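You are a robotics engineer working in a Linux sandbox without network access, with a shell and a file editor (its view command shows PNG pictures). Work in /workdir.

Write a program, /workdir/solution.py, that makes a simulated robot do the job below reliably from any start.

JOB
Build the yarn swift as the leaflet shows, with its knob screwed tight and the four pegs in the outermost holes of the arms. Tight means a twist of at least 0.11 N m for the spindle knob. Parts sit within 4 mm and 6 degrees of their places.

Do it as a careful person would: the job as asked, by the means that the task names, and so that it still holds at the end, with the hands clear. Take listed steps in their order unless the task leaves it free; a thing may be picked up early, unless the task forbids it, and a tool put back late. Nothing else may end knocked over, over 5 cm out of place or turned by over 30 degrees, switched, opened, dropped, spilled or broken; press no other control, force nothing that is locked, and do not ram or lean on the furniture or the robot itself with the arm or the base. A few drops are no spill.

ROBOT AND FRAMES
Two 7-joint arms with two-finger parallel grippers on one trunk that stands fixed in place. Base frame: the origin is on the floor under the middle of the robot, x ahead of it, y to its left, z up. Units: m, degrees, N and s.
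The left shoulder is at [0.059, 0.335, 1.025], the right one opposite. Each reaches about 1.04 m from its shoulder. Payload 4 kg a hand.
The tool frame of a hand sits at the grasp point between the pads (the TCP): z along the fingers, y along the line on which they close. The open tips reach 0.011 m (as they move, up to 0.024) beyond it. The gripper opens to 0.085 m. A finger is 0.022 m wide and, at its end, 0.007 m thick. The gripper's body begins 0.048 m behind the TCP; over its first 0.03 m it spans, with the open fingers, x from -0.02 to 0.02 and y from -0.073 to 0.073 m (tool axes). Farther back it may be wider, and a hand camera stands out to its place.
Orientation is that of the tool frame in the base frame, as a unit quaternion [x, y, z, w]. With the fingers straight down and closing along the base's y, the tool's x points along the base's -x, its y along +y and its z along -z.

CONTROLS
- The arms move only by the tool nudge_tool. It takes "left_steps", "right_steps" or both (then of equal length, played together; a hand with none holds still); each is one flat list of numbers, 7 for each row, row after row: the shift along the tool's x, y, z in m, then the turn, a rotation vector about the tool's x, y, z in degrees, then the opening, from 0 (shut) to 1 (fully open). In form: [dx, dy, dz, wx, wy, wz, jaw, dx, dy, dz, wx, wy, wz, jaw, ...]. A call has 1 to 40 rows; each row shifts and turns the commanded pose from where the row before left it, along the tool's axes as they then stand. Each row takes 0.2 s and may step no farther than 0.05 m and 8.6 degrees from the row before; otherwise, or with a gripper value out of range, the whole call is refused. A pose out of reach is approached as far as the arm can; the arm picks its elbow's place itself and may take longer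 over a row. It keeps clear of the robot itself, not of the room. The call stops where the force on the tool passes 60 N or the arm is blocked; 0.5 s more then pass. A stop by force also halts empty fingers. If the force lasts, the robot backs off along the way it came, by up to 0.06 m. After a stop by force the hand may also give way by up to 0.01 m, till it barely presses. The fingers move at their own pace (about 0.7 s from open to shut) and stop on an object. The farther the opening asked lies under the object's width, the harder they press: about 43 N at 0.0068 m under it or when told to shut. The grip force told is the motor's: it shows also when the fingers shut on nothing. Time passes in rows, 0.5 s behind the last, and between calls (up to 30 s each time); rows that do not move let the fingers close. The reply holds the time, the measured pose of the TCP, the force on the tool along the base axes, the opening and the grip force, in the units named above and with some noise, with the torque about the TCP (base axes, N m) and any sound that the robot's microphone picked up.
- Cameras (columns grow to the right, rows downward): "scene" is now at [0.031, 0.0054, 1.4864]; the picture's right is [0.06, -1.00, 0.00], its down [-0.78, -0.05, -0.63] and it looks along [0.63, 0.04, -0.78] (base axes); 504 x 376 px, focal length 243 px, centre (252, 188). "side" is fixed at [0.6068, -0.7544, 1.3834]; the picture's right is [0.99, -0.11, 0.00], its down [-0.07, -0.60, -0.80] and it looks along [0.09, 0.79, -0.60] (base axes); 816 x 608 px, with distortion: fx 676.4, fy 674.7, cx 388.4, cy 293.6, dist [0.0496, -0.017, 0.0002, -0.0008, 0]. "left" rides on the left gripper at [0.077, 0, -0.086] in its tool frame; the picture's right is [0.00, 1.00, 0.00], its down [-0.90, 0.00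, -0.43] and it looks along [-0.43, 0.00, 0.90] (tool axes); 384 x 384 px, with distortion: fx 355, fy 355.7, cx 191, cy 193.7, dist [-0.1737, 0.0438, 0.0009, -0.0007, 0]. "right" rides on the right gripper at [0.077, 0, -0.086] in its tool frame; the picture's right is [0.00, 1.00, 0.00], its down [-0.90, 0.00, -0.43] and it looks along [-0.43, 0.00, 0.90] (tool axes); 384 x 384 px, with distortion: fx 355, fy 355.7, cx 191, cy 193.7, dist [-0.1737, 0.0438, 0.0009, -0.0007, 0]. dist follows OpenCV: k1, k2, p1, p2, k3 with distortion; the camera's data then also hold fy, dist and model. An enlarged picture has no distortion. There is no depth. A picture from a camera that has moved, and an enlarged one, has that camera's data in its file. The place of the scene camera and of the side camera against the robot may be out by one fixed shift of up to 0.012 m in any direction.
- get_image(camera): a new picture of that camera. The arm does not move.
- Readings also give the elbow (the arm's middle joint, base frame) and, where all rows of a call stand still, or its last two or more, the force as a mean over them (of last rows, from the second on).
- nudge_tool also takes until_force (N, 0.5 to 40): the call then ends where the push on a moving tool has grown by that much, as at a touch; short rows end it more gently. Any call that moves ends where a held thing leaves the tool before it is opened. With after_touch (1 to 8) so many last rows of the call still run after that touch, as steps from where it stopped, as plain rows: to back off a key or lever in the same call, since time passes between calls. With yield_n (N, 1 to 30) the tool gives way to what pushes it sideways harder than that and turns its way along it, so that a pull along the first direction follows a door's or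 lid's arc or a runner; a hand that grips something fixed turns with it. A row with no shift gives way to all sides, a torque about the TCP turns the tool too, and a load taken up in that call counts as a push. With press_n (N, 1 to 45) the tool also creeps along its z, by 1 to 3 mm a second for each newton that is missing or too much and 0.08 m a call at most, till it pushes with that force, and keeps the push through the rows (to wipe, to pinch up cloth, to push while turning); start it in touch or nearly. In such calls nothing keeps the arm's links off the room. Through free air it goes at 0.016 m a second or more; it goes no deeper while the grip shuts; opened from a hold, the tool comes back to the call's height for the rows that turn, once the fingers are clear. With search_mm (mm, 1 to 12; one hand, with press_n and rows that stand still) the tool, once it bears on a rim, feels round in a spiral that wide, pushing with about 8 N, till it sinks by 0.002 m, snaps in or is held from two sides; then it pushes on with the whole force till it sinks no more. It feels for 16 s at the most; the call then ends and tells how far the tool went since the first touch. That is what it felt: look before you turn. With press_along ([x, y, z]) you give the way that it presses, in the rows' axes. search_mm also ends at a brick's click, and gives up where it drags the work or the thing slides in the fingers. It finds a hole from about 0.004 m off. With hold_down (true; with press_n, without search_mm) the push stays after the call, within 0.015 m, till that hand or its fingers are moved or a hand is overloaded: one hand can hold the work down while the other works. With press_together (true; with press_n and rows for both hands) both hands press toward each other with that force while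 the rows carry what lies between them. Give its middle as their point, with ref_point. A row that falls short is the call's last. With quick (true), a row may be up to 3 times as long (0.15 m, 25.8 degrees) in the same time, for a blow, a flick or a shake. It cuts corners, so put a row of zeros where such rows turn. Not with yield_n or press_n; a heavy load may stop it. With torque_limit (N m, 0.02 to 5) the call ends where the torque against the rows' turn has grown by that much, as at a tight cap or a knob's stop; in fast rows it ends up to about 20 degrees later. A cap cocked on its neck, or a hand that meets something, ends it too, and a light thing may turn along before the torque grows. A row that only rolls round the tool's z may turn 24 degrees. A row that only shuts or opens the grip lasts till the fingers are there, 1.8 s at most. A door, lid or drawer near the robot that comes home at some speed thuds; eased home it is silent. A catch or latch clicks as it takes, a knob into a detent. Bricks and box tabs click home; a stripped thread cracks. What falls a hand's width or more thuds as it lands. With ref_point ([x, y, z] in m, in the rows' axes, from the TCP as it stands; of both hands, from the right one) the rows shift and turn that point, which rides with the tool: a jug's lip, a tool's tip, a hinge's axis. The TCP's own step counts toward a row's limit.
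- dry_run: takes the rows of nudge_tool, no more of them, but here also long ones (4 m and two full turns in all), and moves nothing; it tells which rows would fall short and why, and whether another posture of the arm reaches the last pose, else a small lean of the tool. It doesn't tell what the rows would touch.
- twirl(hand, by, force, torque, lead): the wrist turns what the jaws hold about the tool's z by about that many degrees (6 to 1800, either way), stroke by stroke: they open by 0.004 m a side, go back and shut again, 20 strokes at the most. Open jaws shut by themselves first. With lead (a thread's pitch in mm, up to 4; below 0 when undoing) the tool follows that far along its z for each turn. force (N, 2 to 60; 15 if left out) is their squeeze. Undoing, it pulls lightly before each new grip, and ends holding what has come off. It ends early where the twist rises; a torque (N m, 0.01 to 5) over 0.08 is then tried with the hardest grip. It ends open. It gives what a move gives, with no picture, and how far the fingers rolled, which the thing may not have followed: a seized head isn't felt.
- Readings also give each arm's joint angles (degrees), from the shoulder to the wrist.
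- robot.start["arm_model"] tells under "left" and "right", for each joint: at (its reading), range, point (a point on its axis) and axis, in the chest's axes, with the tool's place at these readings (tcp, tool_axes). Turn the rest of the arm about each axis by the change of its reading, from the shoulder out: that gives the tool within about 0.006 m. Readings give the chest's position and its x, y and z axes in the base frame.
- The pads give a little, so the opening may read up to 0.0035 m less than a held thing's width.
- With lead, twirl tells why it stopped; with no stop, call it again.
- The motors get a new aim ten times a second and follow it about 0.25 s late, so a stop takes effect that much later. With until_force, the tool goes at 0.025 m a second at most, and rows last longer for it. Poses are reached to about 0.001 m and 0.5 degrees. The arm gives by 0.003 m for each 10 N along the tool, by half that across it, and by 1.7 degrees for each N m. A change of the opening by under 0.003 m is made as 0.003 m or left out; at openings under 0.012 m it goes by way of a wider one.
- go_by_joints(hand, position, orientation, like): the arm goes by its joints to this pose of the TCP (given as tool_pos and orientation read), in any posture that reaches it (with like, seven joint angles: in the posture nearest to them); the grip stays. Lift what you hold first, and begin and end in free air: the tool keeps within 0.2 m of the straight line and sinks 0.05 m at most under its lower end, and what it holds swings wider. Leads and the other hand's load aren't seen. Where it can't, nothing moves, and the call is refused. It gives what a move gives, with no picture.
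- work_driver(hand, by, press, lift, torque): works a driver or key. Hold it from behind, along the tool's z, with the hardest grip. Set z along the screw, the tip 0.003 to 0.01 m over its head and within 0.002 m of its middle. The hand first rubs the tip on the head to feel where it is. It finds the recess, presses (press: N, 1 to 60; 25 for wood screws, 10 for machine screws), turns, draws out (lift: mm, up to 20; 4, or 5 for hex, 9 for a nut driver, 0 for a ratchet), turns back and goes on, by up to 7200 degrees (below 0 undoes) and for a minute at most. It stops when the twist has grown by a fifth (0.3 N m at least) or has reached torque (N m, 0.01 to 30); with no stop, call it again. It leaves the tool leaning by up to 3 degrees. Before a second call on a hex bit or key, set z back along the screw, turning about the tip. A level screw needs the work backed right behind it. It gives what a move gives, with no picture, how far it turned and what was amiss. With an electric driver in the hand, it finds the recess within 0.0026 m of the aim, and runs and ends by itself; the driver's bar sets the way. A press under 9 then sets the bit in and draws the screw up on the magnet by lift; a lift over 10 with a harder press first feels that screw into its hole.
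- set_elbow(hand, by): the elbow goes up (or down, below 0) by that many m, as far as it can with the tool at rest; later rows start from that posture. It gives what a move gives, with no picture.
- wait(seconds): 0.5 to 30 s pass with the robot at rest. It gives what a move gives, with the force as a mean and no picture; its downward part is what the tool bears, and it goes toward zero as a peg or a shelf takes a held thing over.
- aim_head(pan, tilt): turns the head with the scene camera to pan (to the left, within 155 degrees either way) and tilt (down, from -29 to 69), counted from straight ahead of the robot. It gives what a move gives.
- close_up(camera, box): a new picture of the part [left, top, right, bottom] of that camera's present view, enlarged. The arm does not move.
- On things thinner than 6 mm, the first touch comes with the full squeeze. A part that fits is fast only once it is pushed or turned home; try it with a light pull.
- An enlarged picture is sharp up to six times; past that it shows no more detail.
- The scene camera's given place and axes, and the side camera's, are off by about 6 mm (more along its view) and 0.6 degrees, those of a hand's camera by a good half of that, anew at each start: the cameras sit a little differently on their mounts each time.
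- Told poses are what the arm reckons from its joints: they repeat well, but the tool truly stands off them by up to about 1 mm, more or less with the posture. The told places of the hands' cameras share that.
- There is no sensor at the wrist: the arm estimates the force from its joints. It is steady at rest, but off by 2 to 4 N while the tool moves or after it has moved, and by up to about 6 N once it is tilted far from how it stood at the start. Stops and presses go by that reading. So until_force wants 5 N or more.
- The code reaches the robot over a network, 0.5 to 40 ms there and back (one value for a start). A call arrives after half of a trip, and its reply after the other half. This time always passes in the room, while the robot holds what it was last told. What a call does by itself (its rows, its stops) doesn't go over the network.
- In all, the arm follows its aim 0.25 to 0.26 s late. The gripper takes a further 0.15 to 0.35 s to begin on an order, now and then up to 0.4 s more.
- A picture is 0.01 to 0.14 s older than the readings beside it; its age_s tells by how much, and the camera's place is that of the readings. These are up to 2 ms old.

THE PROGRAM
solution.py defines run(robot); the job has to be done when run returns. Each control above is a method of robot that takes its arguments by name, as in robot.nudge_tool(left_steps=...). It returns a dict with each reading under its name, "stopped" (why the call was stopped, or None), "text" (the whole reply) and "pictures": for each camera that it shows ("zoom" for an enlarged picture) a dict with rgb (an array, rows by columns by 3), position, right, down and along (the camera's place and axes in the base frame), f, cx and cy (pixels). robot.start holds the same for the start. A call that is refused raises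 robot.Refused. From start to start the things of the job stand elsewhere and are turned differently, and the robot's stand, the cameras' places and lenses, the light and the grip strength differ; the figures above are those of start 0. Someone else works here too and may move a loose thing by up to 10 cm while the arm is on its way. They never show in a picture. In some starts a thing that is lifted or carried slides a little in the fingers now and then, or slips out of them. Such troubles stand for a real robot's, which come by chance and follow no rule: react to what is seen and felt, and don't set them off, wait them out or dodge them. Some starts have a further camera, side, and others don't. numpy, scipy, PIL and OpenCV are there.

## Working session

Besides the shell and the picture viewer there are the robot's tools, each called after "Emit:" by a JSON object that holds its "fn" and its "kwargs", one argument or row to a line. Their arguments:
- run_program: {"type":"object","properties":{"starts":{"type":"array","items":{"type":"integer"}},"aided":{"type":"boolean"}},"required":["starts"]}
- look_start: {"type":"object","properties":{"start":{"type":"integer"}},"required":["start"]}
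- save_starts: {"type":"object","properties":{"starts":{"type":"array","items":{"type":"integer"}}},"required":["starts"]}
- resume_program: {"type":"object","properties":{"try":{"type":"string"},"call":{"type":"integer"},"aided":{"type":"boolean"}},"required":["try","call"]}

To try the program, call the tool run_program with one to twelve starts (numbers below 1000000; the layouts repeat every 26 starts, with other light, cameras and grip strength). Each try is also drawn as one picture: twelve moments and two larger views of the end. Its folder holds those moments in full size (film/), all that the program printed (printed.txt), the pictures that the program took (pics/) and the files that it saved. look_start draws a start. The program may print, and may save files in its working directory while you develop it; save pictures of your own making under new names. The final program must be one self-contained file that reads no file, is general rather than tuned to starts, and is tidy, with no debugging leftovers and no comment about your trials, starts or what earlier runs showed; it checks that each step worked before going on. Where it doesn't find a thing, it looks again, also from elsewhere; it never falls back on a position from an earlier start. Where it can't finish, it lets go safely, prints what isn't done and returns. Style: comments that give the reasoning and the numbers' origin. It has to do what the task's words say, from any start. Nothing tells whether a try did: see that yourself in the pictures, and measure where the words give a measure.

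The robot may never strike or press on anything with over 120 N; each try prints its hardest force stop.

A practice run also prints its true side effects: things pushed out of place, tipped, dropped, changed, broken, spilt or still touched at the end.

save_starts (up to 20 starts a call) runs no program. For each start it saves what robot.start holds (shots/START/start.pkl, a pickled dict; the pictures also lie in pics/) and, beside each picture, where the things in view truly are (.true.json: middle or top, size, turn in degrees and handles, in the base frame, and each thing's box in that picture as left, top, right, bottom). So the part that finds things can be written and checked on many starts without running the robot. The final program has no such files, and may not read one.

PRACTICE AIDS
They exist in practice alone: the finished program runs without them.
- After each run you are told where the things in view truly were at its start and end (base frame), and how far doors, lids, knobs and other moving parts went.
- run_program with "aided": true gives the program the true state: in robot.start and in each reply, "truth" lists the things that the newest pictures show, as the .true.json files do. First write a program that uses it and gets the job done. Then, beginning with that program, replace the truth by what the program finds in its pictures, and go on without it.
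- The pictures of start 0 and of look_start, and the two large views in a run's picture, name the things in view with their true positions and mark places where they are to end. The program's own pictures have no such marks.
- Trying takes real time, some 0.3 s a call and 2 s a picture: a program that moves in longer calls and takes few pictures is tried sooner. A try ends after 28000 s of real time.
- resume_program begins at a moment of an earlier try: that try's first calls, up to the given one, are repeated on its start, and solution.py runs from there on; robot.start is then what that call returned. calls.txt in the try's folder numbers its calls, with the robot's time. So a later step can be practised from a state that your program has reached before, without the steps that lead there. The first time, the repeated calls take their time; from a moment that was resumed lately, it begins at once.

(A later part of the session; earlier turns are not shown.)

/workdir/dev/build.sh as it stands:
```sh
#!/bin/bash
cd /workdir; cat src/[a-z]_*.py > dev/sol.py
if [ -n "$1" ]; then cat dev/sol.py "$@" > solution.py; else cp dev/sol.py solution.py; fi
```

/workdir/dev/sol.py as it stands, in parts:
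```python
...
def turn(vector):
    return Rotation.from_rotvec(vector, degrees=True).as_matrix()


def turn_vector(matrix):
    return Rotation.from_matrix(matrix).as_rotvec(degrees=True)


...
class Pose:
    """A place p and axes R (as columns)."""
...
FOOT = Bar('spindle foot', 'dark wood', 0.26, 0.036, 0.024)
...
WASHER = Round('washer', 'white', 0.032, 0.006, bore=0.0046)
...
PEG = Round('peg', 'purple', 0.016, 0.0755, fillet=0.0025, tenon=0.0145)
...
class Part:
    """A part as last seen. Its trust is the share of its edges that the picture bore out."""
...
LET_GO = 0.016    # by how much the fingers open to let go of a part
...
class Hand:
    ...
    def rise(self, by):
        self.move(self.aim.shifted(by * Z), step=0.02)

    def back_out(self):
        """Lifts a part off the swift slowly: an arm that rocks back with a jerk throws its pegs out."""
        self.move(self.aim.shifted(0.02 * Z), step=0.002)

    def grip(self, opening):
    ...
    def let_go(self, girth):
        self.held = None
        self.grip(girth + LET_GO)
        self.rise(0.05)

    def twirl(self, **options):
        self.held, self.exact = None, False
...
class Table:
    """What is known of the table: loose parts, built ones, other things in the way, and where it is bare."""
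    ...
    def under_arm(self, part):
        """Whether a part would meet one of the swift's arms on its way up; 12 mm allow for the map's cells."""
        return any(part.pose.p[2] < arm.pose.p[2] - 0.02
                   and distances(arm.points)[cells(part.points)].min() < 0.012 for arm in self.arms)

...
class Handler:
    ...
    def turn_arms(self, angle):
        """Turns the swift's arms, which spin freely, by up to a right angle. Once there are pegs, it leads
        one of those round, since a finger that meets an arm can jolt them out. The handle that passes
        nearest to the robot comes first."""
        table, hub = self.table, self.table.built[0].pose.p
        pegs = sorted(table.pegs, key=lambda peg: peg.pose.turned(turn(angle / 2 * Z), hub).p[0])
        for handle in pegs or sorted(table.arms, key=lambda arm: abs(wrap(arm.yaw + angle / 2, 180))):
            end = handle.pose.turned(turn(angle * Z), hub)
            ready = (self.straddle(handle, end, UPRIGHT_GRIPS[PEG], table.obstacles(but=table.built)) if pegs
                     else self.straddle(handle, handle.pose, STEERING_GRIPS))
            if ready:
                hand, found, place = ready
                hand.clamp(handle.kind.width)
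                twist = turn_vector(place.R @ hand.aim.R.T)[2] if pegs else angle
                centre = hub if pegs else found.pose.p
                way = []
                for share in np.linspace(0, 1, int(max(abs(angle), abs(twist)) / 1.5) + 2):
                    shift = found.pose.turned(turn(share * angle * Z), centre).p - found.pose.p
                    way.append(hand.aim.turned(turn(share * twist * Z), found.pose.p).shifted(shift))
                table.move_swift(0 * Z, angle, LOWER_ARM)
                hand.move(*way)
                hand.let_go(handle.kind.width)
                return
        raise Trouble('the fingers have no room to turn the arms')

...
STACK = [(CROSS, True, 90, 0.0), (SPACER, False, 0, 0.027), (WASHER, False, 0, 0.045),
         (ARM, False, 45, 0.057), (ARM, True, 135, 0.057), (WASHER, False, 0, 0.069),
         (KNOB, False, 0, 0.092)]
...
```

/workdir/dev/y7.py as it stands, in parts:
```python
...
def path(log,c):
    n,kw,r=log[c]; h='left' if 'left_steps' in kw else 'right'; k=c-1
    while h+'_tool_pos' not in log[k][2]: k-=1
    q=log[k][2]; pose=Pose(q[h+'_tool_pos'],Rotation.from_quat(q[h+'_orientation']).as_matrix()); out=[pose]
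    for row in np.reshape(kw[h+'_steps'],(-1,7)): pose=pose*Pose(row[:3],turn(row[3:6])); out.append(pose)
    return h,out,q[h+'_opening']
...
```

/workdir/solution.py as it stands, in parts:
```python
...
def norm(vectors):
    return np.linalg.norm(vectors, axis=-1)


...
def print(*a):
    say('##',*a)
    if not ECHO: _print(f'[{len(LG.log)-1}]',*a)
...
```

Emit:
{"fn": "resume_program", "kwargs": {
  "try": "072_start116",
  "call": 849,
  "aided": true
}}

```text
start 116: the program ran to its end; ended at 1660 s after 255 calls; force stops 0; side effects: none; picture: runs/074_start116/film.png
truly, at the start (base frame, m): spindle foot middle [0.705, -0.149, 0.789], turned -137.0 degrees; cross foot middle [0.706, 0.182, 0.758], turned 2.0 degrees; spindle spacer middle [0.61, -0.385, 0.761], turned -90.0 degrees; nylon washer middle [0.735, -0.385, 0.757], turned -90.0 degrees; nylon washer middle [0.795, -0.385, 0.757], turned -90.0 degrees; swift arm middle [0.704, 0.25, 0.755], turned 2.0 degrees; swift arm middle [0.701, 0.315, 0.755], turned 2.0 degrees; yarn peg middle [0.615, -0.305, 0.792], turned -90.0 degrees; yarn peg middle [0.672, -0.305, 0.792], turned -90.0 degrees; yarn peg middle [0.729, -0.305, 0.792], turned -90.0 degrees; yarn peg middle [0.786, -0.305, 0.792], turned -90.0 degrees; spindle knob middle [0.535, -0.323, 0.751], turned -56.0 degrees; arm board middle [0.704, 0.25, 0.743], turned -88.0 degrees; peg board middle [0.7, -0.345, 0.751], turned -90.0 degrees
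truly, at the end (base frame, m): spindle foot middle [0.635, -0.031, 0.789], turned -89.0 degrees; cross foot middle [0.635, -0.031, 0.752], turned 0.0 degrees; spindle spacer middle [0.634, -0.031, 0.779], turned -77.0 degrees; nylon washer middle [0.634, -0.031, 0.821], turned -112.0 degrees; swift arm middle [0.634, -0.03, 0.809], turned -46.0 degrees; swift arm middle [0.634, -0.03, 0.809], turned 45.0 degrees; yarn peg middle [0.525, -0.14, 0.849], turned -30.0 degrees; yarn peg middle [0.527, 0.082, 0.848], turned -152.0 degrees; yarn peg middle [0.745, 0.079, 0.847], turned 44.0 degrees; yarn peg middle [0.742, -0.141, 0.848], turned -50.0 degrees; spindle knob middle [0.635, -0.031, 0.836], turned -54.0 degrees; peg board middle [0.7, -0.345, 0.751], turned -90.0 degrees; arm board middle [0.704, 0.25, 0.743], turned -88.0 degrees
[('swift arm', [0.636, -0.031, 0.809], -47.0, 0), ('swift arm', [0.636, -0.031, 0.809], 44.0, 180), ('yarn peg', [0.525, -0.14, 0.848], -30.0, 0), ('yarn peg', [0.53, 0.083, 0.848], 134.0, 0), ('yarn peg', [0.747, 0.077, 0.847], 44.0, 0), ('yarn peg', [0.741, -0.144, 0.848], -51.0, 0)]
cage 90 right tw 90 op 0.0316| tilt 0,180 yaw -47.0 pt 0,0,0 z 48.0,48.0,48.0 | tilt 0,180 yaw 41.0 pt 0,6,0,0 z 49.0,48.0,47.0,48.0 | tilt 0,180 yaw 41.0 pt 0,0,0,0 z 49.0,48.0,47.0,48.0 | tilt 0,180 yaw 41.0 pt 0,0,0,0 z 49.0,48.0,47.0,48.0 | tilt 0,180 yaw 41.0 pt 0,0,0,0 z 49.0,48.0,47.0,48.0 | tilt 0,180 yaw 41.0 pt 0,0,0,0 z 49.0,48.0,47.0,48.0
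cage -90 left tw -90 op 0.0325| tilt 0,180 yaw 41.0 pt 0,0,0 z 49.0,48.0,48.0 | tilt 0,180 yaw -46.0 pt 0,8,0 z 49.0,49.0,48.0 | tilt 0,180 yaw -46.0 pt 0,0,0 z 49.0,48.0,48.0 | tilt 0,180 yaw -46.0 pt 0,0,0 z 49.0,48.0,48.0 | tilt 0,180 yaw -46.0 pt 0,0,0 z 49.0,48.0,48.0 | tilt 0,180 yaw -46.0 pt 0,0,0,0 z 49.0,48.0,47.0,48.0
rigid 90 right tw 90 op 0.0316| tilt 0,180 yaw -46.0 pt 0,0,0 z 49.0,48.0,48.0 | tilt 0,180 yaw 44.0 pt 0,0,0,0 z 49.0,48.0,47.0,48.0 | tilt 0,180 yaw 44.0 pt 0,0,0,0 z 49.0,48.0,47.0,48.0 | tilt 0,180 yaw 44.0 pt 0,0,0,0 z 49.0,48.0,47.0,48.0 | tilt 0,180 yaw 44.0 pt 0,0,0,0 z 49.0,48.0,47.0,48.0 | tilt 0,180 yaw 44.0 pt 0,0,0,0 z 49.0,48.0,47.0,48.0
rigid -90 left tw -90 op 0.0316| tilt 0,180 yaw 44.0 pt 0,0,0,0 z 49.0,48.0,47.0,48.0 | tilt 0,180 yaw -46.0 pt 0,0,0,0 z 49.0,47.0,47.0,48.0 | tilt 0,180 yaw -46.0 pt 0,0,0,0 z 49.0,48.0,47.0,48.0 | tilt 0,180 yaw -46.0 pt 0,0,0,0 z 49.0,48.0,47.0,48.0 | tilt 0,180 yaw -46.0 pt 0,0,0 z 49.0,48.0,48.0 | tilt 0,180 yaw -46.0 pt 0,0,0 z 49.0,48.0,48.0
now 10 left tw 45 op 0.0316| tilt 0,180 yaw -46.0 pt 0,0,0 z 49.0,48.0,48.0 | tilt 0,180 yaw -37.0 pt 0,0,0 z 49.0,48.0,48.0 | tilt 0,180 yaw -37.0 pt 0,0,0 z 49.0,48.0,48.0 | tilt 0,180 yaw -37.0 pt 0,0,0 z 49.0,48.0,48.0 | tilt 0,180 yaw -37.0 pt 0,0,0 z 49.0,48.0,48.0 | tilt 0,180 yaw -37.0 pt 0,0,0 z 49.0,48.0,48.0
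now -10 left tw 45 op 0.0325| tilt 0,180 yaw -37.0 pt 0,0,0 z 49.0,48.0,48.0 | tilt 0,180 yaw -46.0 pt 0,0,0 z 49.0,48.0,48.0 | tilt 0,180 yaw -46.0 pt 0,0,0 z 49.0,48.0,48.0 | tilt 0,180 yaw -46.0 pt 0,0,0 z 49.0,48.0,48.0 | tilt 0,180 yaw -46.0 pt 0,0,0 z 49.0,48.0,48.0 | tilt 0,180 yaw -46.0 pt 0,0,0 z 49.0,48.0,48.0
[252] The swift is built.
calls 256 clock 1660.2 cpu 15
```

```bash
cd /workdir; cat > dev/e203.py <<'EOF'
import sys; sys.path.insert(0,'dev'); from ed import *
sub(C,'''"""Lifts a part off the swift slowly: an arm that rocks back with a jerk throws its pegs out."""''',
      '''"""Rises the first 20 mm slowly: an arm of the swift that rocks with a jerk throws its pegs out."""''')
sub(C,'''        self.grip(girth + LET_GO)
        self.rise(0.05)
''','''        self.grip(girth + LET_GO)
        self.back_out()
        self.rise(0.03)
''')
sub(E,'''                twist = turn_vector(place.R @ hand.aim.R.T)[2] if pegs else angle
''','''                # On a long way round, the peg turns in its hole to spare the wrist.
                twist = turn_vector(place.R @ hand.aim.R.T)[2] if pegs and abs(angle) > 20 else angle
''')
EOF
python3 dev/e203.py; dev/build.sh; awk 'length>110' solution.py; python3 - <<'EOF'
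import sys; sys.path.insert(0,'/workdir/dev')
from sol import *
t=Table(); hub=np.array([0.635,-0.03,0.752])
t.built=[Part(FOOT,Pose(hub,turn(90*Z)))]+[Part(k,Pose(hub+min(z,0.084)*Z,turn((a+90)*Z)@turn(180*f*X))) for k,f,a,z in STACK]
lie=lambda x,y,yaw:Part(PEG,Pose([x,y,0.748],turn(yaw*Z)@turn(90*Y)))
print([t.under_arm(p) for p in (lie(0.767,-0.198,-70),lie(0.85,-0.02,0),lie(0.635,-0.2,90),Part(PEG,Pose([0.729,-0.305,0.8])),Part(PEG,Pose([0.729,-0.155,0.8])),Part(WASHER,Pose(hub+0.08*Z)))])
EOF
grep -c "development only" solution.py; diff <(cat dev/src_v13/[a-f]_*.py) solution.py | grep -c '^[<>]'; cp -r src dev/src_v14
```

```text
        """Whether a part would meet one of the swift's arms on its way up; 12 mm allow for the map's cells."""
[True, False, False, False, False, False]
0
92
```

```bash
cd /workdir; sed -i "s/\"\"\"Whether a part would meet one of the swift's arms on its way up; 12 mm allow for the map's cells.\"\"\"/\"\"\"Whether a part would meet an arm of the swift on its way up; 12 mm allow for the map's cells.\"\"\"/" src/d_table.py; dev/build.sh; awk 'length>110' solution.py; rm -rf dev/src_v14; cp -r src dev/src_v14; python3 -c "import solution"
```

```text
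(no output)
```

Emit:
{"fn": "run_program", "kwargs": {
  "starts": [121,122,123,124,125,126,127,128,129,130]
}}

```text
start 121: the program ran to its end; ended at 1300 s after 830 calls; force stops 0; side effects: none; picture: runs/075_start121/film.png
truly, at the start (base frame, m): spindle foot middle [0.689, -0.127, 0.789], turned 50.0 degrees; cross foot middle [0.693, 0.184, 0.758], turned -4.0 degrees; spindle spacer middle [0.563, -0.305, 0.758], turned 29.0 degrees; nylon washer middle [0.735, -0.385, 0.757], turned -90.0 degrees; nylon washer middle [0.795, -0.385, 0.757], turned -90.0 degrees; swift arm middle [0.698, 0.252, 0.755], turned -4.0 degrees; swift arm middle [0.703, 0.317, 0.755], turned -4.0 degrees; yarn peg middle [0.615, -0.305, 0.792], turned -90.0 degrees; yarn peg middle [0.672, -0.305, 0.792], turned -90.0 degrees; yarn peg middle [0.729, -0.305, 0.792], turned -90.0 degrees; yarn peg middle [0.786, -0.305, 0.792], turned -90.0 degrees; spindle knob middle [0.672, -0.385, 0.757], turned 0.0 degrees; arm board middle [0.698, 0.252, 0.743], turned -94.0 degrees
truly, at the end (base frame, m): spindle foot middle [0.635, -0.029, 0.789], turned 89.0 degrees; cross foot middle [0.635, -0.03, 0.752], turned 0.0 degrees; spindle spacer middle [0.634, -0.029, 0.779], turned 36.0 degrees; nylon washer middle [0.634, -0.029, 0.797], turned -84.0 degrees; nylon washer middle [0.635, -0.029, 0.821], turned -109.0 degrees; swift arm middle [0.636, -0.029, 0.809], turned -48.0 degrees; swift arm middle [0.636, -0.029, 0.809], turned 43.0 degrees; yarn peg middle [0.522, -0.135, 0.849], turned -31.0 degrees; yarn peg middle [0.533, 0.086, 0.848], turned 134.0 degrees; yarn peg middle [0.75, 0.076, 0.847], turned 42.0 degrees; yarn peg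 middle [0.739, -0.146, 0.848], turned -45.0 degrees; spindle knob middle [0.635, -0.029, 0.836], turned -16.0 degrees; peg board middle [0.7, -0.345, 0.751], turned -90.0 degrees; arm board middle [0.698, 0.252, 0.743], turned -94.0 degrees
truly, parts that move: gift box right front ear turns from 90 (shut) to 0 (open) degrees: 0 at the start, 0 to 0 on the way, 0 at the end
The swift is built.

start 122: the program ran to its end; ended at 1403 s after 886 calls; force stops 0; side effects: none; picture: runs/075_start122/film.png
truly, at the start (base frame, m): spindle foot middle [0.712, 0.071, 0.789], turned -179.0 degrees; cross foot middle [0.713, 0.227, 0.758], turned -178.0 degrees; spindle spacer middle [0.566, -0.342, 0.759], turned -78.0 degrees; nylon washer middle [0.735, -0.335, 0.757], turned -90.0 degrees; nylon washer middle [0.795, -0.335, 0.757], turned -90.0 degrees; swift arm middle [0.705, 0.3, 0.755], turned 0.0 degrees; swift arm middle [0.705, 0.366, 0.755], turned 0.0 degrees; yarn peg middle [0.615, -0.255, 0.792], turned -90.0 degrees; yarn peg middle [0.672, -0.255, 0.792], turned -90.0 degrees; yarn peg middle [0.729, -0.255, 0.792], turned -90.0 degrees; yarn peg middle [0.786, -0.255, 0.792], turned -90.0 degrees; spindle knob middle [0.684, -0.343, 0.757], turned 73.0 degrees; peg board middle [0.7, -0.295, 0.751], turned -90.0 degrees; arm board middle [0.705, 0.3, 0.743], turned -90.0 degrees
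truly, at the end (base frame, m): spindle foot middle [0.633, -0.027, 0.789], turned -90.0 degrees; cross foot middle [0.633, -0.027, 0.752], turned 179.0 degrees; spindle spacer middle [0.633, -0.027, 0.779], turned -76.0 degrees; nylon washer middle [0.633, -0.027, 0.797], turned -106.0 degrees; nylon washer middle [0.634, -0.027, 0.821], turned -110.0 degrees; swift arm middle [0.633, -0.027, 0.809], turned -47.0 degrees; swift arm middle [0.633, -0.027, 0.809], turned 44.0 degrees; yarn peg middle [0.522, -0.136, 0.848], turned -30.0 degrees; yarn peg middle [0.526, 0.086, 0.848], turned 134.0 degrees; yarn peg middle [0.743, 0.082, 0.848], turned 43.0 degrees; yarn peg middle [0.739, -0.14, 0.848], turned -45.0 degrees; spindle knob middle [0.633, -0.027, 0.836], turned 74.0 degrees; arm board middle [0.705, 0.3, 0.743], turned -90.0 degrees; peg board middle [0.7, -0.295, 0.751], turned -90.0 degrees
arm: it slipped out of the fingers
The swift is built.

start 123: the program ran to its end; ended at 1439 s after 927 calls; force stops 0; side effects: none; picture: runs/075_start123/film.png
truly, at the start (base frame, m): spindle foot middle [0.68, 0.033, 0.789], turned -44.0 degrees; cross foot middle [0.693, 0.28, 0.758], turned 2.0 degrees; spindle spacer middle [0.535, -0.216, 0.755], turned 161.0 degrees; nylon washer middle [0.735, -0.285, 0.757], turned -90.0 degrees; nylon washer middle [0.795, -0.285, 0.757], turned -90.0 degrees; swift arm middle [0.66, 0.344, 0.755], turned 5.0 degrees; swift arm middle [0.688, 0.414, 0.755], turned 2.0 degrees; yarn peg middle [0.615, -0.205, 0.792], turned -90.0 degrees; yarn peg middle [0.672, -0.205, 0.792], turned -90.0 degrees; yarn peg middle [0.729, -0.205, 0.792], turned -90.0 degrees; yarn peg middle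 [0.786, -0.205, 0.792], turned -90.0 degrees; spindle knob middle [0.672, -0.285, 0.757], turned 0.0 degrees; peg board middle [0.7, -0.245, 0.751], turned -90.0 degrees; arm board middle [0.69, 0.348, 0.743], turned -88.0 degrees
truly, at the end (base frame, m): spindle foot middle [0.634, -0.011, 0.789], turned -91.0 degrees; cross foot middle [0.634, -0.011, 0.752], turned -2.0 degrees; spindle spacer middle [0.634, -0.011, 0.779], turned 165.0 degrees; nylon washer middle [0.634, -0.011, 0.797], turned -75.0 degrees; nylon washer middle [0.634, -0.011, 0.821], turned -108.0 degrees; swift arm middle [0.633, -0.011, 0.809], turned -48.0 degrees; swift arm middle [0.633, -0.011, 0.809], turned 44.0 degrees; yarn peg middle [0.521, -0.118, 0.847], turned -47.0 degrees; yarn peg middle [0.529, 0.104, 0.848], turned 134.0 degrees; yarn peg middle [0.745, 0.096, 0.849], turned 44.0 degrees; yarn peg middle [0.738, -0.125, 0.848], turned -45.0 degrees; spindle knob middle [0.634, -0.011, 0.836], turned -16.0 degrees; arm board middle [0.69, 0.348, 0.743], turned -88.0 degrees; peg board middle [0.7, -0.245, 0.751], turned -90.0 degrees
spindle foot: it slipped out of the fingers
spindle foot: stopped in row 2 (left hand): the held thing left the tool; the commanded pose is now the measured one
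cross foot: it slipped out of the fingers
The swift is built.

start 124: the program ran to its end; ended at 1381 s after 902 calls; force stops 0; side effects: none; picture: runs/075_start124/film.png
truly, at the start (base frame, m): spindle foot middle [0.706, -0.007, 0.789], turned 98.0 degrees; cross foot middle [0.705, 0.182, 0.758], turned 0.0 degrees; spindle spacer middle [0.609, -0.356, 0.761], turned -107.0 degrees; nylon washer middle [0.735, -0.385, 0.757], turned -90.0 degrees; nylon washer middle [0.795, -0.385, 0.757], turned -90.0 degrees; swift arm middle [0.705, 0.25, 0.755], turned 0.0 degrees; swift arm middle [0.705, 0.316, 0.755], turned 0.0 degrees; yarn peg middle [0.615, -0.305, 0.792], turned -90.0 degrees; yarn peg middle [0.672, -0.305, 0.792], turned -90.0 degrees; yarn peg middle [0.729, -0.305, 0.792], turned -90.0 degrees; yarn peg middle [0.786, -0.305, 0.792], turned -90.0 degrees; spindle knob middle [0.552, -0.285, 0.751], turned 10.0 degrees; arm board middle [0.705, 0.25, 0.743], turned -90.0 degrees; peg board middle [0.7, -0.345, 0.751], turned -90.0 degrees
truly, at the end (base frame, m): spindle foot middle [0.635, -0.028, 0.789], turned 92.0 degrees; cross foot middle [0.635, -0.028, 0.752], turned 1.0 degrees; spindle spacer middle [0.635, -0.029, 0.779], turned -136.0 degrees; nylon washer middle [0.635, -0.029, 0.797], turned -76.0 degrees; nylon washer middle [0.635, -0.028, 0.821], turned -106.0 degrees; swift arm middle [0.634, -0.029, 0.809], turned -46.0 degrees; swift arm middle [0.634, -0.029, 0.809], turned 46.0 degrees; yarn peg middle [0.526, -0.141, 0.848], turned -30.0 degrees; yarn peg middle [0.526, 0.082, 0.848], turned 133.0 degrees; yarn peg middle [0.743, 0.082, 0.848], turned 54.0 degrees; yarn peg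 middle [0.742, -0.14, 0.848], turned -21.0 degrees; spindle knob middle [0.635, -0.028, 0.836], turned 13.0 degrees; peg board middle [0.7, -0.345, 0.751], turned -90.0 degrees; arm board middle [0.705, 0.25, 0.743], turned -90.0 degrees
knob: it is no longer where it was
The swift is built.

start 125: the program ran to its end; ended at 1317 s after 830 calls; force stops 0; side effects: none; picture: runs/075_start125/film.png
truly, at the start (base frame, m): spindle foot middle [0.73, 0.071, 0.789], turned 130.0 degrees; cross foot middle [0.701, 0.278, 0.758], turned -2.0 degrees; spindle spacer middle [0.562, -0.22, 0.758], turned 71.0 degrees; nylon washer middle [0.735, -0.285, 0.757], turned -90.0 degrees; nylon washer middle [0.795, -0.285, 0.757], turned -90.0 degrees; swift arm middle [0.754, 0.339, 0.755], turned -177.0 degrees; swift arm middle [0.705, 0.412, 0.755], turned -2.0 degrees; yarn peg middle [0.615, -0.205, 0.792], turned -90.0 degrees; yarn peg middle [0.672, -0.205, 0.792], turned -90.0 degrees; yarn peg middle [0.729, -0.205, 0.792], turned -90.0 degrees; yarn peg middle [0.786, -0.205, 0.792], turned -90.0 degrees; spindle knob middle [0.678, -0.265, 0.757], turned 114.0 degrees; peg board middle [0.7, -0.245, 0.751], turned -90.0 degrees; arm board middle [0.703, 0.346, 0.743], turned -92.0 degrees
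truly, at the end (base frame, m): spindle foot middle [0.635, -0.006, 0.789], turned 90.0 degrees; cross foot middle [0.635, -0.006, 0.752], turned -1.0 degrees; spindle spacer middle [0.635, -0.005, 0.779], turned 70.0 degrees; nylon washer middle [0.635, -0.005, 0.797], turned -80.0 degrees; nylon washer middle [0.636, -0.006, 0.821], turned -109.0 degrees; swift arm middle [0.636, -0.006, 0.809], turned 132.0 degrees; swift arm middle [0.636, -0.005, 0.809], turned 43.0 degrees; yarn peg middle [0.525, -0.112, 0.849], turned -31.0 degrees; yarn peg middle [0.532, 0.109, 0.848], turned 134.0 degrees; yarn peg middle [0.749, 0.101, 0.847], turned 42.0 degrees; yarn peg middle [0.741, -0.12, 0.848], turned -45.0 degrees; spindle knob middle [0.635, -0.006, 0.836], turned 69.0 degrees; arm board middle [0.703, 0.346, 0.743], turned -92.0 degrees; peg board middle [0.7, -0.245, 0.751], turned -90.0 degrees
The swift is built.

start 126: the program ran to its end; ended at 1282 s after 824 calls; force stops 0; side effects: none; picture: runs/075_start126/film.png
truly, at the start (base frame, m): spindle foot middle [0.683, -0.05, 0.789], turned -93.0 degrees; cross foot middle [0.702, 0.233, 0.758], turned 1.0 degrees; spindle spacer middle [0.61, -0.335, 0.761], turned -90.0 degrees; nylon washer middle [0.735, -0.335, 0.757], turned -90.0 degrees; nylon washer middle [0.795, -0.335, 0.757], turned -90.0 degrees; swift arm middle [0.701, 0.301, 0.755], turned 1.0 degrees; swift arm middle [0.7, 0.367, 0.755], turned 1.0 degrees; yarn peg middle [0.615, -0.255, 0.792], turned -90.0 degrees; yarn peg middle [0.672, -0.255, 0.792], turned -90.0 degrees; yarn peg middle [0.729, -0.255, 0.792], turned -90.0 degrees; yarn peg middle [0.786, -0.255, 0.792], turned -90.0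 degrees; spindle knob middle [0.533, -0.266, 0.751], turned 88.0 degrees; arm board middle [0.701, 0.301, 0.743], turned -89.0 degrees; peg board middle [0.7, -0.295, 0.751], turned -90.0 degrees
truly, at the end (base frame, m): spindle foot middle [0.637, -0.031, 0.789], turned -90.0 degrees; cross foot middle [0.637, -0.031, 0.752], turned -1.0 degrees; spindle spacer middle [0.637, -0.03, 0.779], turned -82.0 degrees; nylon washer middle [0.637, -0.03, 0.797], turned -82.0 degrees; nylon washer middle [0.637, -0.03, 0.821], turned -107.0 degrees; swift arm middle [0.638, -0.031, 0.809], turned -47.0 degrees; swift arm middle [0.638, -0.031, 0.809], turned 44.0 degrees; yarn peg middle [0.526, -0.139, 0.849], turned -30.0 degrees; yarn peg middle [0.533, 0.083, 0.848], turned 134.0 degrees; yarn peg middle [0.749, 0.076, 0.847], turned 45.0 degrees; yarn peg middle [0.742, -0.144, 0.848], turned -45.0 degrees; spindle knob middle [0.637, -0.031, 0.836], turned 89.0 degrees; arm board middle [0.701, 0.301, 0.743], turned -89.0 degrees; peg board middle [0.7, -0.295, 0.751], turned -90.0 degrees
The swift is built.

start 127: the program ran to its end; ended at 1315 s after 853 calls; force stops 0; side effects: none; picture: runs/075_start127/film.png
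truly, at the start (base frame, m): spindle foot middle [0.708, 0.074, 0.789], turned 20.0 degrees; cross foot middle [0.673, 0.211, 0.758], turned -5.0 degrees; spindle spacer middle [0.543, -0.309, 0.755], turned -6.0 degrees; nylon washer middle [0.735, -0.335, 0.757], turned -90.0 degrees; nylon washer middle [0.795, -0.335, 0.757], turned -90.0 degrees; swift arm middle [0.705, 0.297, 0.755], turned 4.0 degrees; swift arm middle [0.701, 0.363, 0.755], turned 4.0 degrees; yarn peg middle [0.615, -0.255, 0.792], turned -90.0 degrees; yarn peg middle [0.672, -0.255, 0.792], turned -90.0 degrees; yarn peg middle [0.729, -0.255, 0.792], turned -90.0 degrees; yarn peg middle [0.786, -0.255, 0.792], turned -90.0 degrees; spindle knob middle [0.686, -0.314, 0.757], turned 59.0 degrees; arm board middle [0.705, 0.297, 0.743], turned -86.0 degrees; peg board middle [0.7, -0.295, 0.751], turned -90.0 degrees
truly, at the end (base frame, m): spindle foot middle [0.633, -0.029, 0.789], turned 91.0 degrees; cross foot middle [0.633, -0.029, 0.752], turned 1.0 degrees; spindle spacer middle [0.633, -0.029, 0.779], turned -2.0 degrees; nylon washer middle [0.633, -0.029, 0.797], turned -92.0 degrees; nylon washer middle [0.633, -0.029, 0.821], turned -106.0 degrees; swift arm middle [0.632, -0.028, 0.809], turned -45.0 degrees; swift arm middle [0.632, -0.029, 0.809], turned 46.0 degrees; yarn peg middle [0.525, -0.14, 0.847], turned -30.0 degrees; yarn peg middle [0.523, 0.082, 0.848], turned 135.0 degrees; yarn peg middle [0.74, 0.083, 0.849], turned 45.0 degrees; yarn peg middle [0.741, -0.138, 0.848], turned -45.0 degrees; spindle knob middle [0.633, -0.029, 0.836], turned 16.0 degrees; peg board middle [0.7, -0.295, 0.751], turned -90.0 degrees; arm board middle [0.705, 0.297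, 0.743], turned -86.0 degrees
spacer: it is no longer where it was
The swift is built.

start 128: the program ran to its end; ended at 1324 s after 827 calls; force stops 0; side effects: none; picture: runs/075_start128/film.png
truly, at the start (base frame, m): spindle foot middle [0.689, 0.062, 0.789], turned 65.0 degrees; cross foot middle [0.699, 0.283, 0.758], turned 6.0 degrees; spindle spacer middle [0.61, -0.249, 0.761], turned 111.0 degrees; nylon washer middle [0.735, -0.285, 0.757], turned -90.0 degrees; nylon washer middle [0.795, -0.285, 0.757], turned -90.0 degrees; swift arm middle [0.691, 0.342, 0.755], turned -178.0 degrees; swift arm middle [0.685, 0.416, 0.755], turned 6.0 degrees; yarn peg middle [0.615, -0.205, 0.792], turned -90.0 degrees; yarn peg middle [0.672, -0.205, 0.792], turned -90.0 degrees; yarn peg middle [0.729, -0.205, 0.792], turned -90.0 degrees; yarn peg middle [0.786, -0.205, 0.792], turned -90.0 degrees; spindle knob middle [0.53, -0.194, 0.751], turned 99.0 degrees; arm board middle [0.692, 0.35, 0.743], turned -84.0 degrees; peg board middle [0.7, -0.245, 0.751], turned -90.0 degrees
truly, at the end (base frame, m): spindle foot middle [0.634, -0.004, 0.789], turned 92.0 degrees; cross foot middle [0.634, -0.004, 0.752], turned 1.0 degrees; spindle spacer middle [0.634, -0.005, 0.779], turned 75.0 degrees; nylon washer middle [0.634, -0.005, 0.797], turned -75.0 degrees; nylon washer middle [0.634, -0.005, 0.821], turned -105.0 degrees; swift arm middle [0.634, -0.005, 0.809], turned 135.0 degrees; swift arm middle [0.634, -0.005, 0.809], turned 46.0 degrees; yarn peg middle [0.527, -0.118, 0.847], turned -30.0 degrees; yarn peg middle [0.524, 0.104, 0.848], turned 134.0 degrees; yarn peg middle [0.741, 0.106, 0.848], turned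 43.0 degrees; yarn peg middle [0.744, -0.114, 0.848], turned -45.0 degrees; spindle knob middle [0.634, -0.004, 0.836], turned 71.0 degrees; arm board middle [0.692, 0.35, 0.743], turned -84.0 degrees; peg board middle [0.7, -0.245, 0.751], turned -90.0 degrees
The swift is built.

start 129: the program ran to its end; ended at 1293 s after 825 calls; force stops 0; side effects: none; picture: runs/075_start129/film.png
truly, at the start (base frame, m): spindle foot middle [0.714, -0.137, 0.789], turned -10.0 degrees; cross foot middle [0.688, 0.168, 0.758], turned 0.0 degrees; spindle spacer middle [0.532, -0.38, 0.755], turned -173.0 degrees; nylon washer middle [0.735, -0.385, 0.757], turned -90.0 degrees; nylon washer middle [0.795, -0.385, 0.757], turned -90.0 degrees; swift arm middle [0.688, 0.236, 0.755], turned 0.0 degrees; swift arm middle [0.689, 0.302, 0.755], turned 0.0 degrees; yarn peg middle [0.615, -0.305, 0.792], turned -90.0 degrees; yarn peg middle [0.672, -0.305, 0.792], turned -90.0 degrees; yarn peg middle [0.729, -0.305, 0.792], turned -90.0 degrees; yarn peg middle [0.786, -0.305, 0.792], turned -90.0 degrees; spindle knob middle [0.607, -0.353, 0.757], turned 177.0 degrees; arm board middle [0.688, 0.236, 0.743], turned -90.0 degrees; peg board middle [0.7, -0.345, 0.751], turned -90.0 degrees
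truly, at the end (base frame, m): spindle foot middle [0.635, -0.03, 0.789], turned 89.0 degrees; cross foot middle [0.635, -0.031, 0.752], turned 0.0 degrees; spindle spacer middle [0.635, -0.03, 0.779], turned -169.0 degrees; nylon washer middle [0.635, -0.03, 0.797], turned -79.0 degrees; nylon washer middle [0.635, -0.03, 0.821], turned -109.0 degrees; swift arm middle [0.634, -0.03, 0.809], turned -47.0 degrees; swift arm middle [0.634, -0.03, 0.809], turned 44.0 degrees; yarn peg middle [0.523, -0.139, 0.847], turned -30.0 degrees; yarn peg middle [0.528, 0.083, 0.848], turned 135.0 degrees; yarn peg middle [0.745, 0.078, 0.849], turned 45.0 degrees; yarn peg middle [0.739, -0.144, 0.848], turned -53.0 degrees; spindle knob middle [0.635, -0.03, 0.836], turned 118.0 degrees; peg board middle [0.7, -0.345, 0.751], turned -90.0 degrees; arm board middle [0.688, 0.236, 0.743], turned -90.0 degrees
The swift is built.

start 130: the program ran to its end; ended at 1277 s after 824 calls; force stops 0; side effects: none; picture: runs/075_start130/film.png
truly, at the start (base frame, m): spindle foot middle [0.678, -0.037, 0.789], turned 156.0 degrees; cross foot middle [0.69, 0.225, 0.758], turned 1.0 degrees; spindle spacer middle [0.536, -0.324, 0.755], turned 141.0 degrees; nylon washer middle [0.735, -0.335, 0.757], turned -90.0 degrees; nylon washer middle [0.795, -0.335, 0.757], turned -90.0 degrees; swift arm middle [0.688, 0.293, 0.755], turned 1.0 degrees; swift arm middle [0.687, 0.359, 0.755], turned 1.0 degrees; yarn peg middle [0.615, -0.255, 0.792], turned -90.0 degrees; yarn peg middle [0.672, -0.255, 0.792], turned -90.0 degrees; yarn peg middle [0.729, -0.255, 0.792], turned -90.0 degrees; yarn peg middle [0.786, -0.255, 0.792], turned -90.0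 degrees; spindle knob middle [0.672, -0.335, 0.757], turned 0.0 degrees; peg board middle [0.7, -0.295, 0.751], turned -90.0 degrees
truly, at the end (base frame, m): spindle foot middle [0.634, -0.03, 0.789], turned -91.0 degrees; cross foot middle [0.634, -0.03, 0.752], turned -1.0 degrees; spindle spacer middle [0.635, -0.031, 0.779], turned 154.0 degrees; nylon washer middle [0.635, -0.031, 0.797], turned -86.0 degrees; nylon washer middle [0.634, -0.03, 0.821], turned -108.0 degrees; swift arm middle [0.633, -0.03, 0.809], turned -48.0 degrees; swift arm middle [0.633, -0.03, 0.809], turned 44.0 degrees; yarn peg middle [0.521, -0.138, 0.847], turned -30.0 degrees; yarn peg middle [0.528, 0.084, 0.848], turned 135.0 degrees; yarn peg middle [0.745, 0.077, 0.849], turned 44.0 degrees; yarn peg middle [0.738, -0.144, 0.848], turned -45.0 degrees; spindle knob middle [0.634, -0.03, 0.836], turned -15.0 degrees; arm board middle [0.688, 0.293, 0.743], turned -89.0 degrees; peg board middle [0.7, -0.295, 0.751], turned -90.0 degrees
The swift is built.
```

View /workdir/runs/075_start123/film.png

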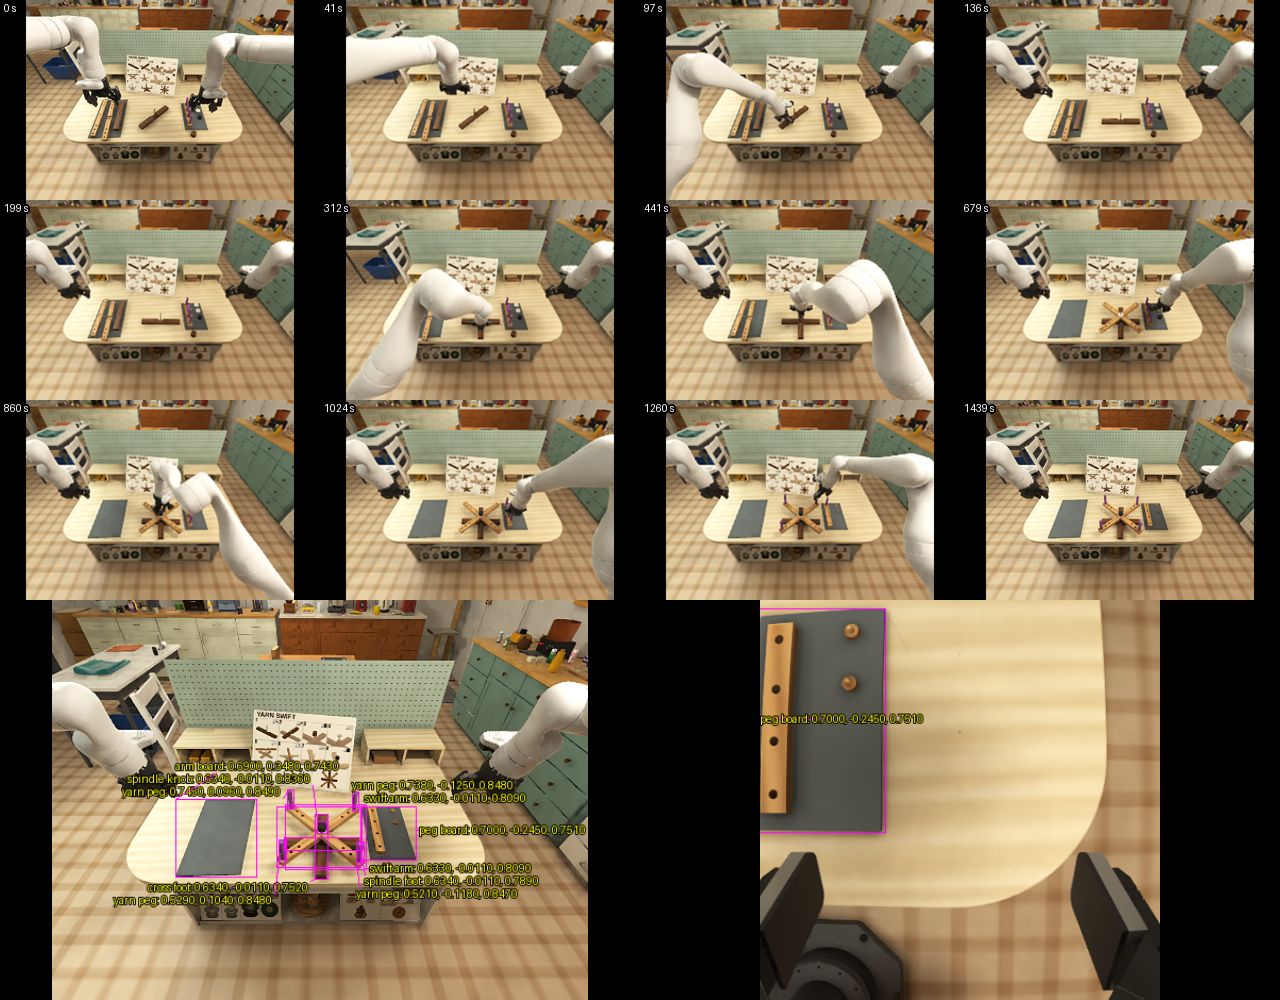

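```bash
cd /workdir; cmp solution.py runs/075_start130/solution.py && echo same as run; grep -nE "open\(|pickle|truth|start [0-9]|TODO|debug|imwrite|trial" solution.py; head -30 solution.py; python3 - <<'EOF'
import numpy as np,cv2
E={121:((.635,-.029),[(.522,-.135),(.533,.086),(.75,.076),(.739,-.146)]),122:((.633,-.027),[(.522,-.136),(.526,.086),(.743,.082),(.739,-.14)]),123:((.634,-.011),[(.521,-.118),(.529,.104),(.745,.096),(.738,-.125)]),124:((.635,-.028),[(.526,-.141),(.526,.082),(.743,.082),(.742,-.14)]),125:((.635,-.006),[(.525,-.112),(.532,.109),(.749,.101),(.741,-.12)]),126:((.637,-.031),[(.526,-.139),(.533,.083),(.749,.076),(.742,-.144)]),127:((.633,-.029),[(.525,-.14),(.523,.082),(.74,.083),(.741,-.138)]),128:((.634,-.004),[(.527,-.118),(.524,.104),(.741,.106),(.744,-.114)]),129:((.635,-.03),[(.523,-.139),(.528,.083),(.745,.078),(.739,-.144)]),130:((.634,-.03),[(.521,-.138),(.528,.084),(.745,.077),(.738,-.144)])}
r=np.array([np.linalg.norm(np.array(p)-h,axis=1) for h,p in E.values()]); print('peg radius',r.min().round(4),r.max().round(4))
ims=[cv2.resize(cv2.imread(f'runs/075_start{s}/film.png')[690:880,190:470],(420,285)) for s in E]
ims+=[np.zeros_like(ims[0])]*2
cv2.imwrite('/tmp/m.png',np.vstack([np.hstack(ims[i:i+4]) for i in (0,4,8)]))
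ims=[]
import glob
for s in E:
    f=sorted(glob.glob(f'runs/075_start{s}/film/*'))[-1]; ims.append(f)
print(ims[:2])
EOF
```

```text
same as run
"""Builds the yarn swift in the order of its leaflet.

Spindle foot, cross foot, spacer, washer, arm with its notch up, arm with its notch down, washer,
knob, four pegs. Every part goes through the same round: find it by its colour from above, fit a
model of its edges to closer pictures, grip it where the hand has room, measure how it lies in the
fingers, and measure its place on the swift with the same camera, so that the camera's errors
cancel. Lengths are in metres and angles in degrees.
"""
import functools
import itertools

import cv2
import numpy as np
from scipy.spatial.transform import Rotation

X, Y, Z = np.eye(3)
TABLE = 0.74    # the height of the table top, measured by touch
BOARD = 0.006    # thickness of the two boards that the parts are laid out on


class Trouble(Exception):
    """A step did not work out; it may be tried again."""


class FellShort(Trouble):
    """An arm has come to the end of a joint's range on its way."""


class Lost(Trouble):
    """A part has not been found anywhere on the table."""
peg radius 0.1528 0.157
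['runs/075_start121/film/11_1300s.png', 'runs/075_start122/film/11_1403s.png']
```

View /tmp/m.png

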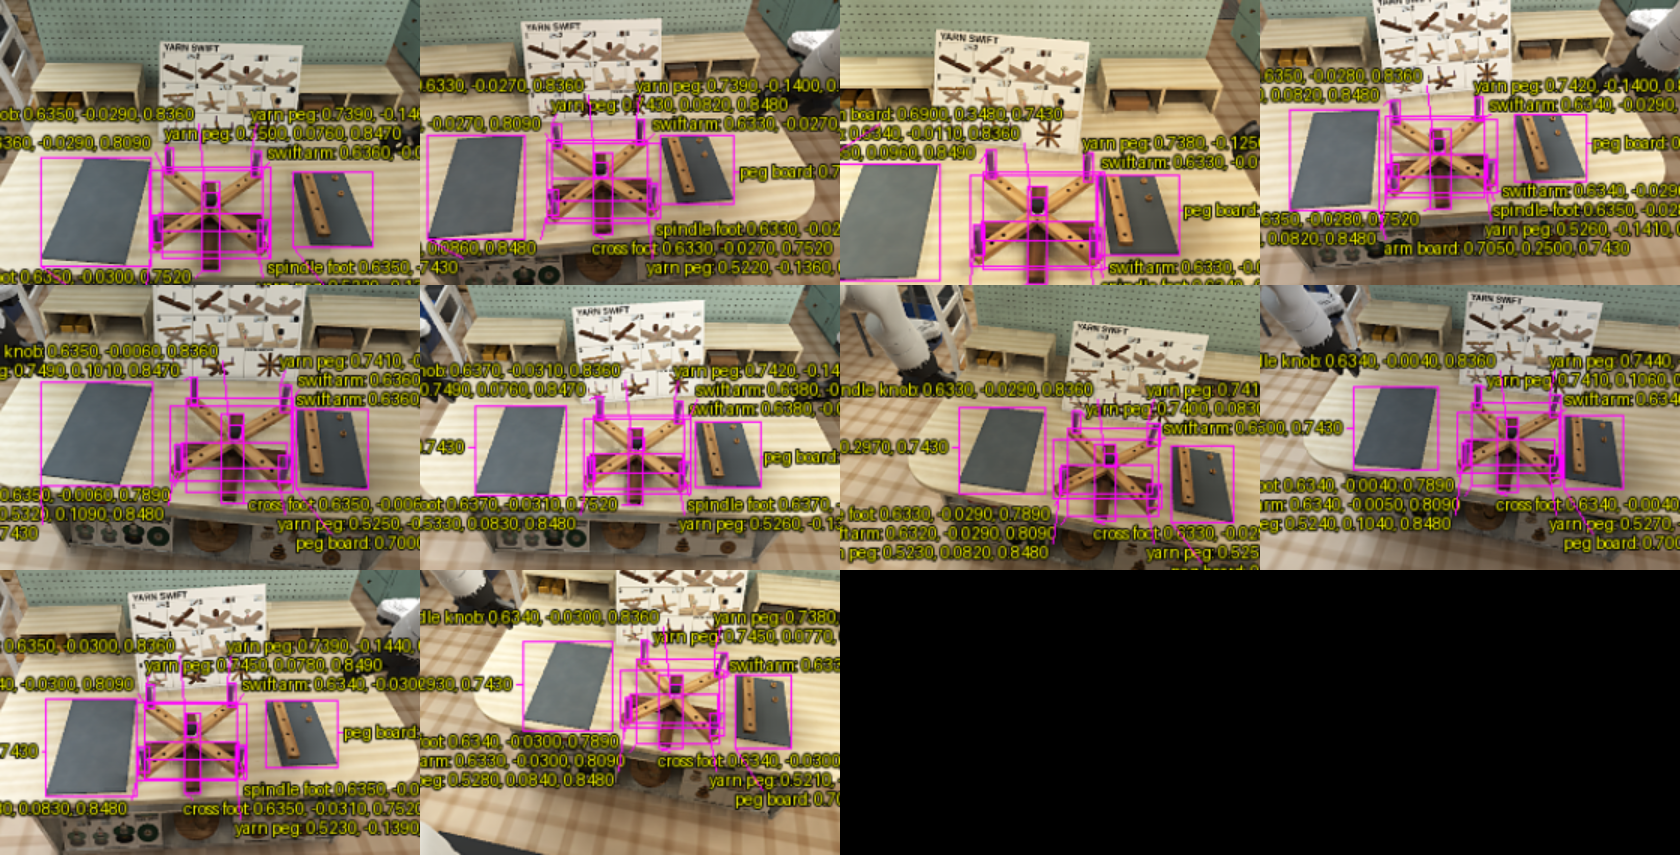

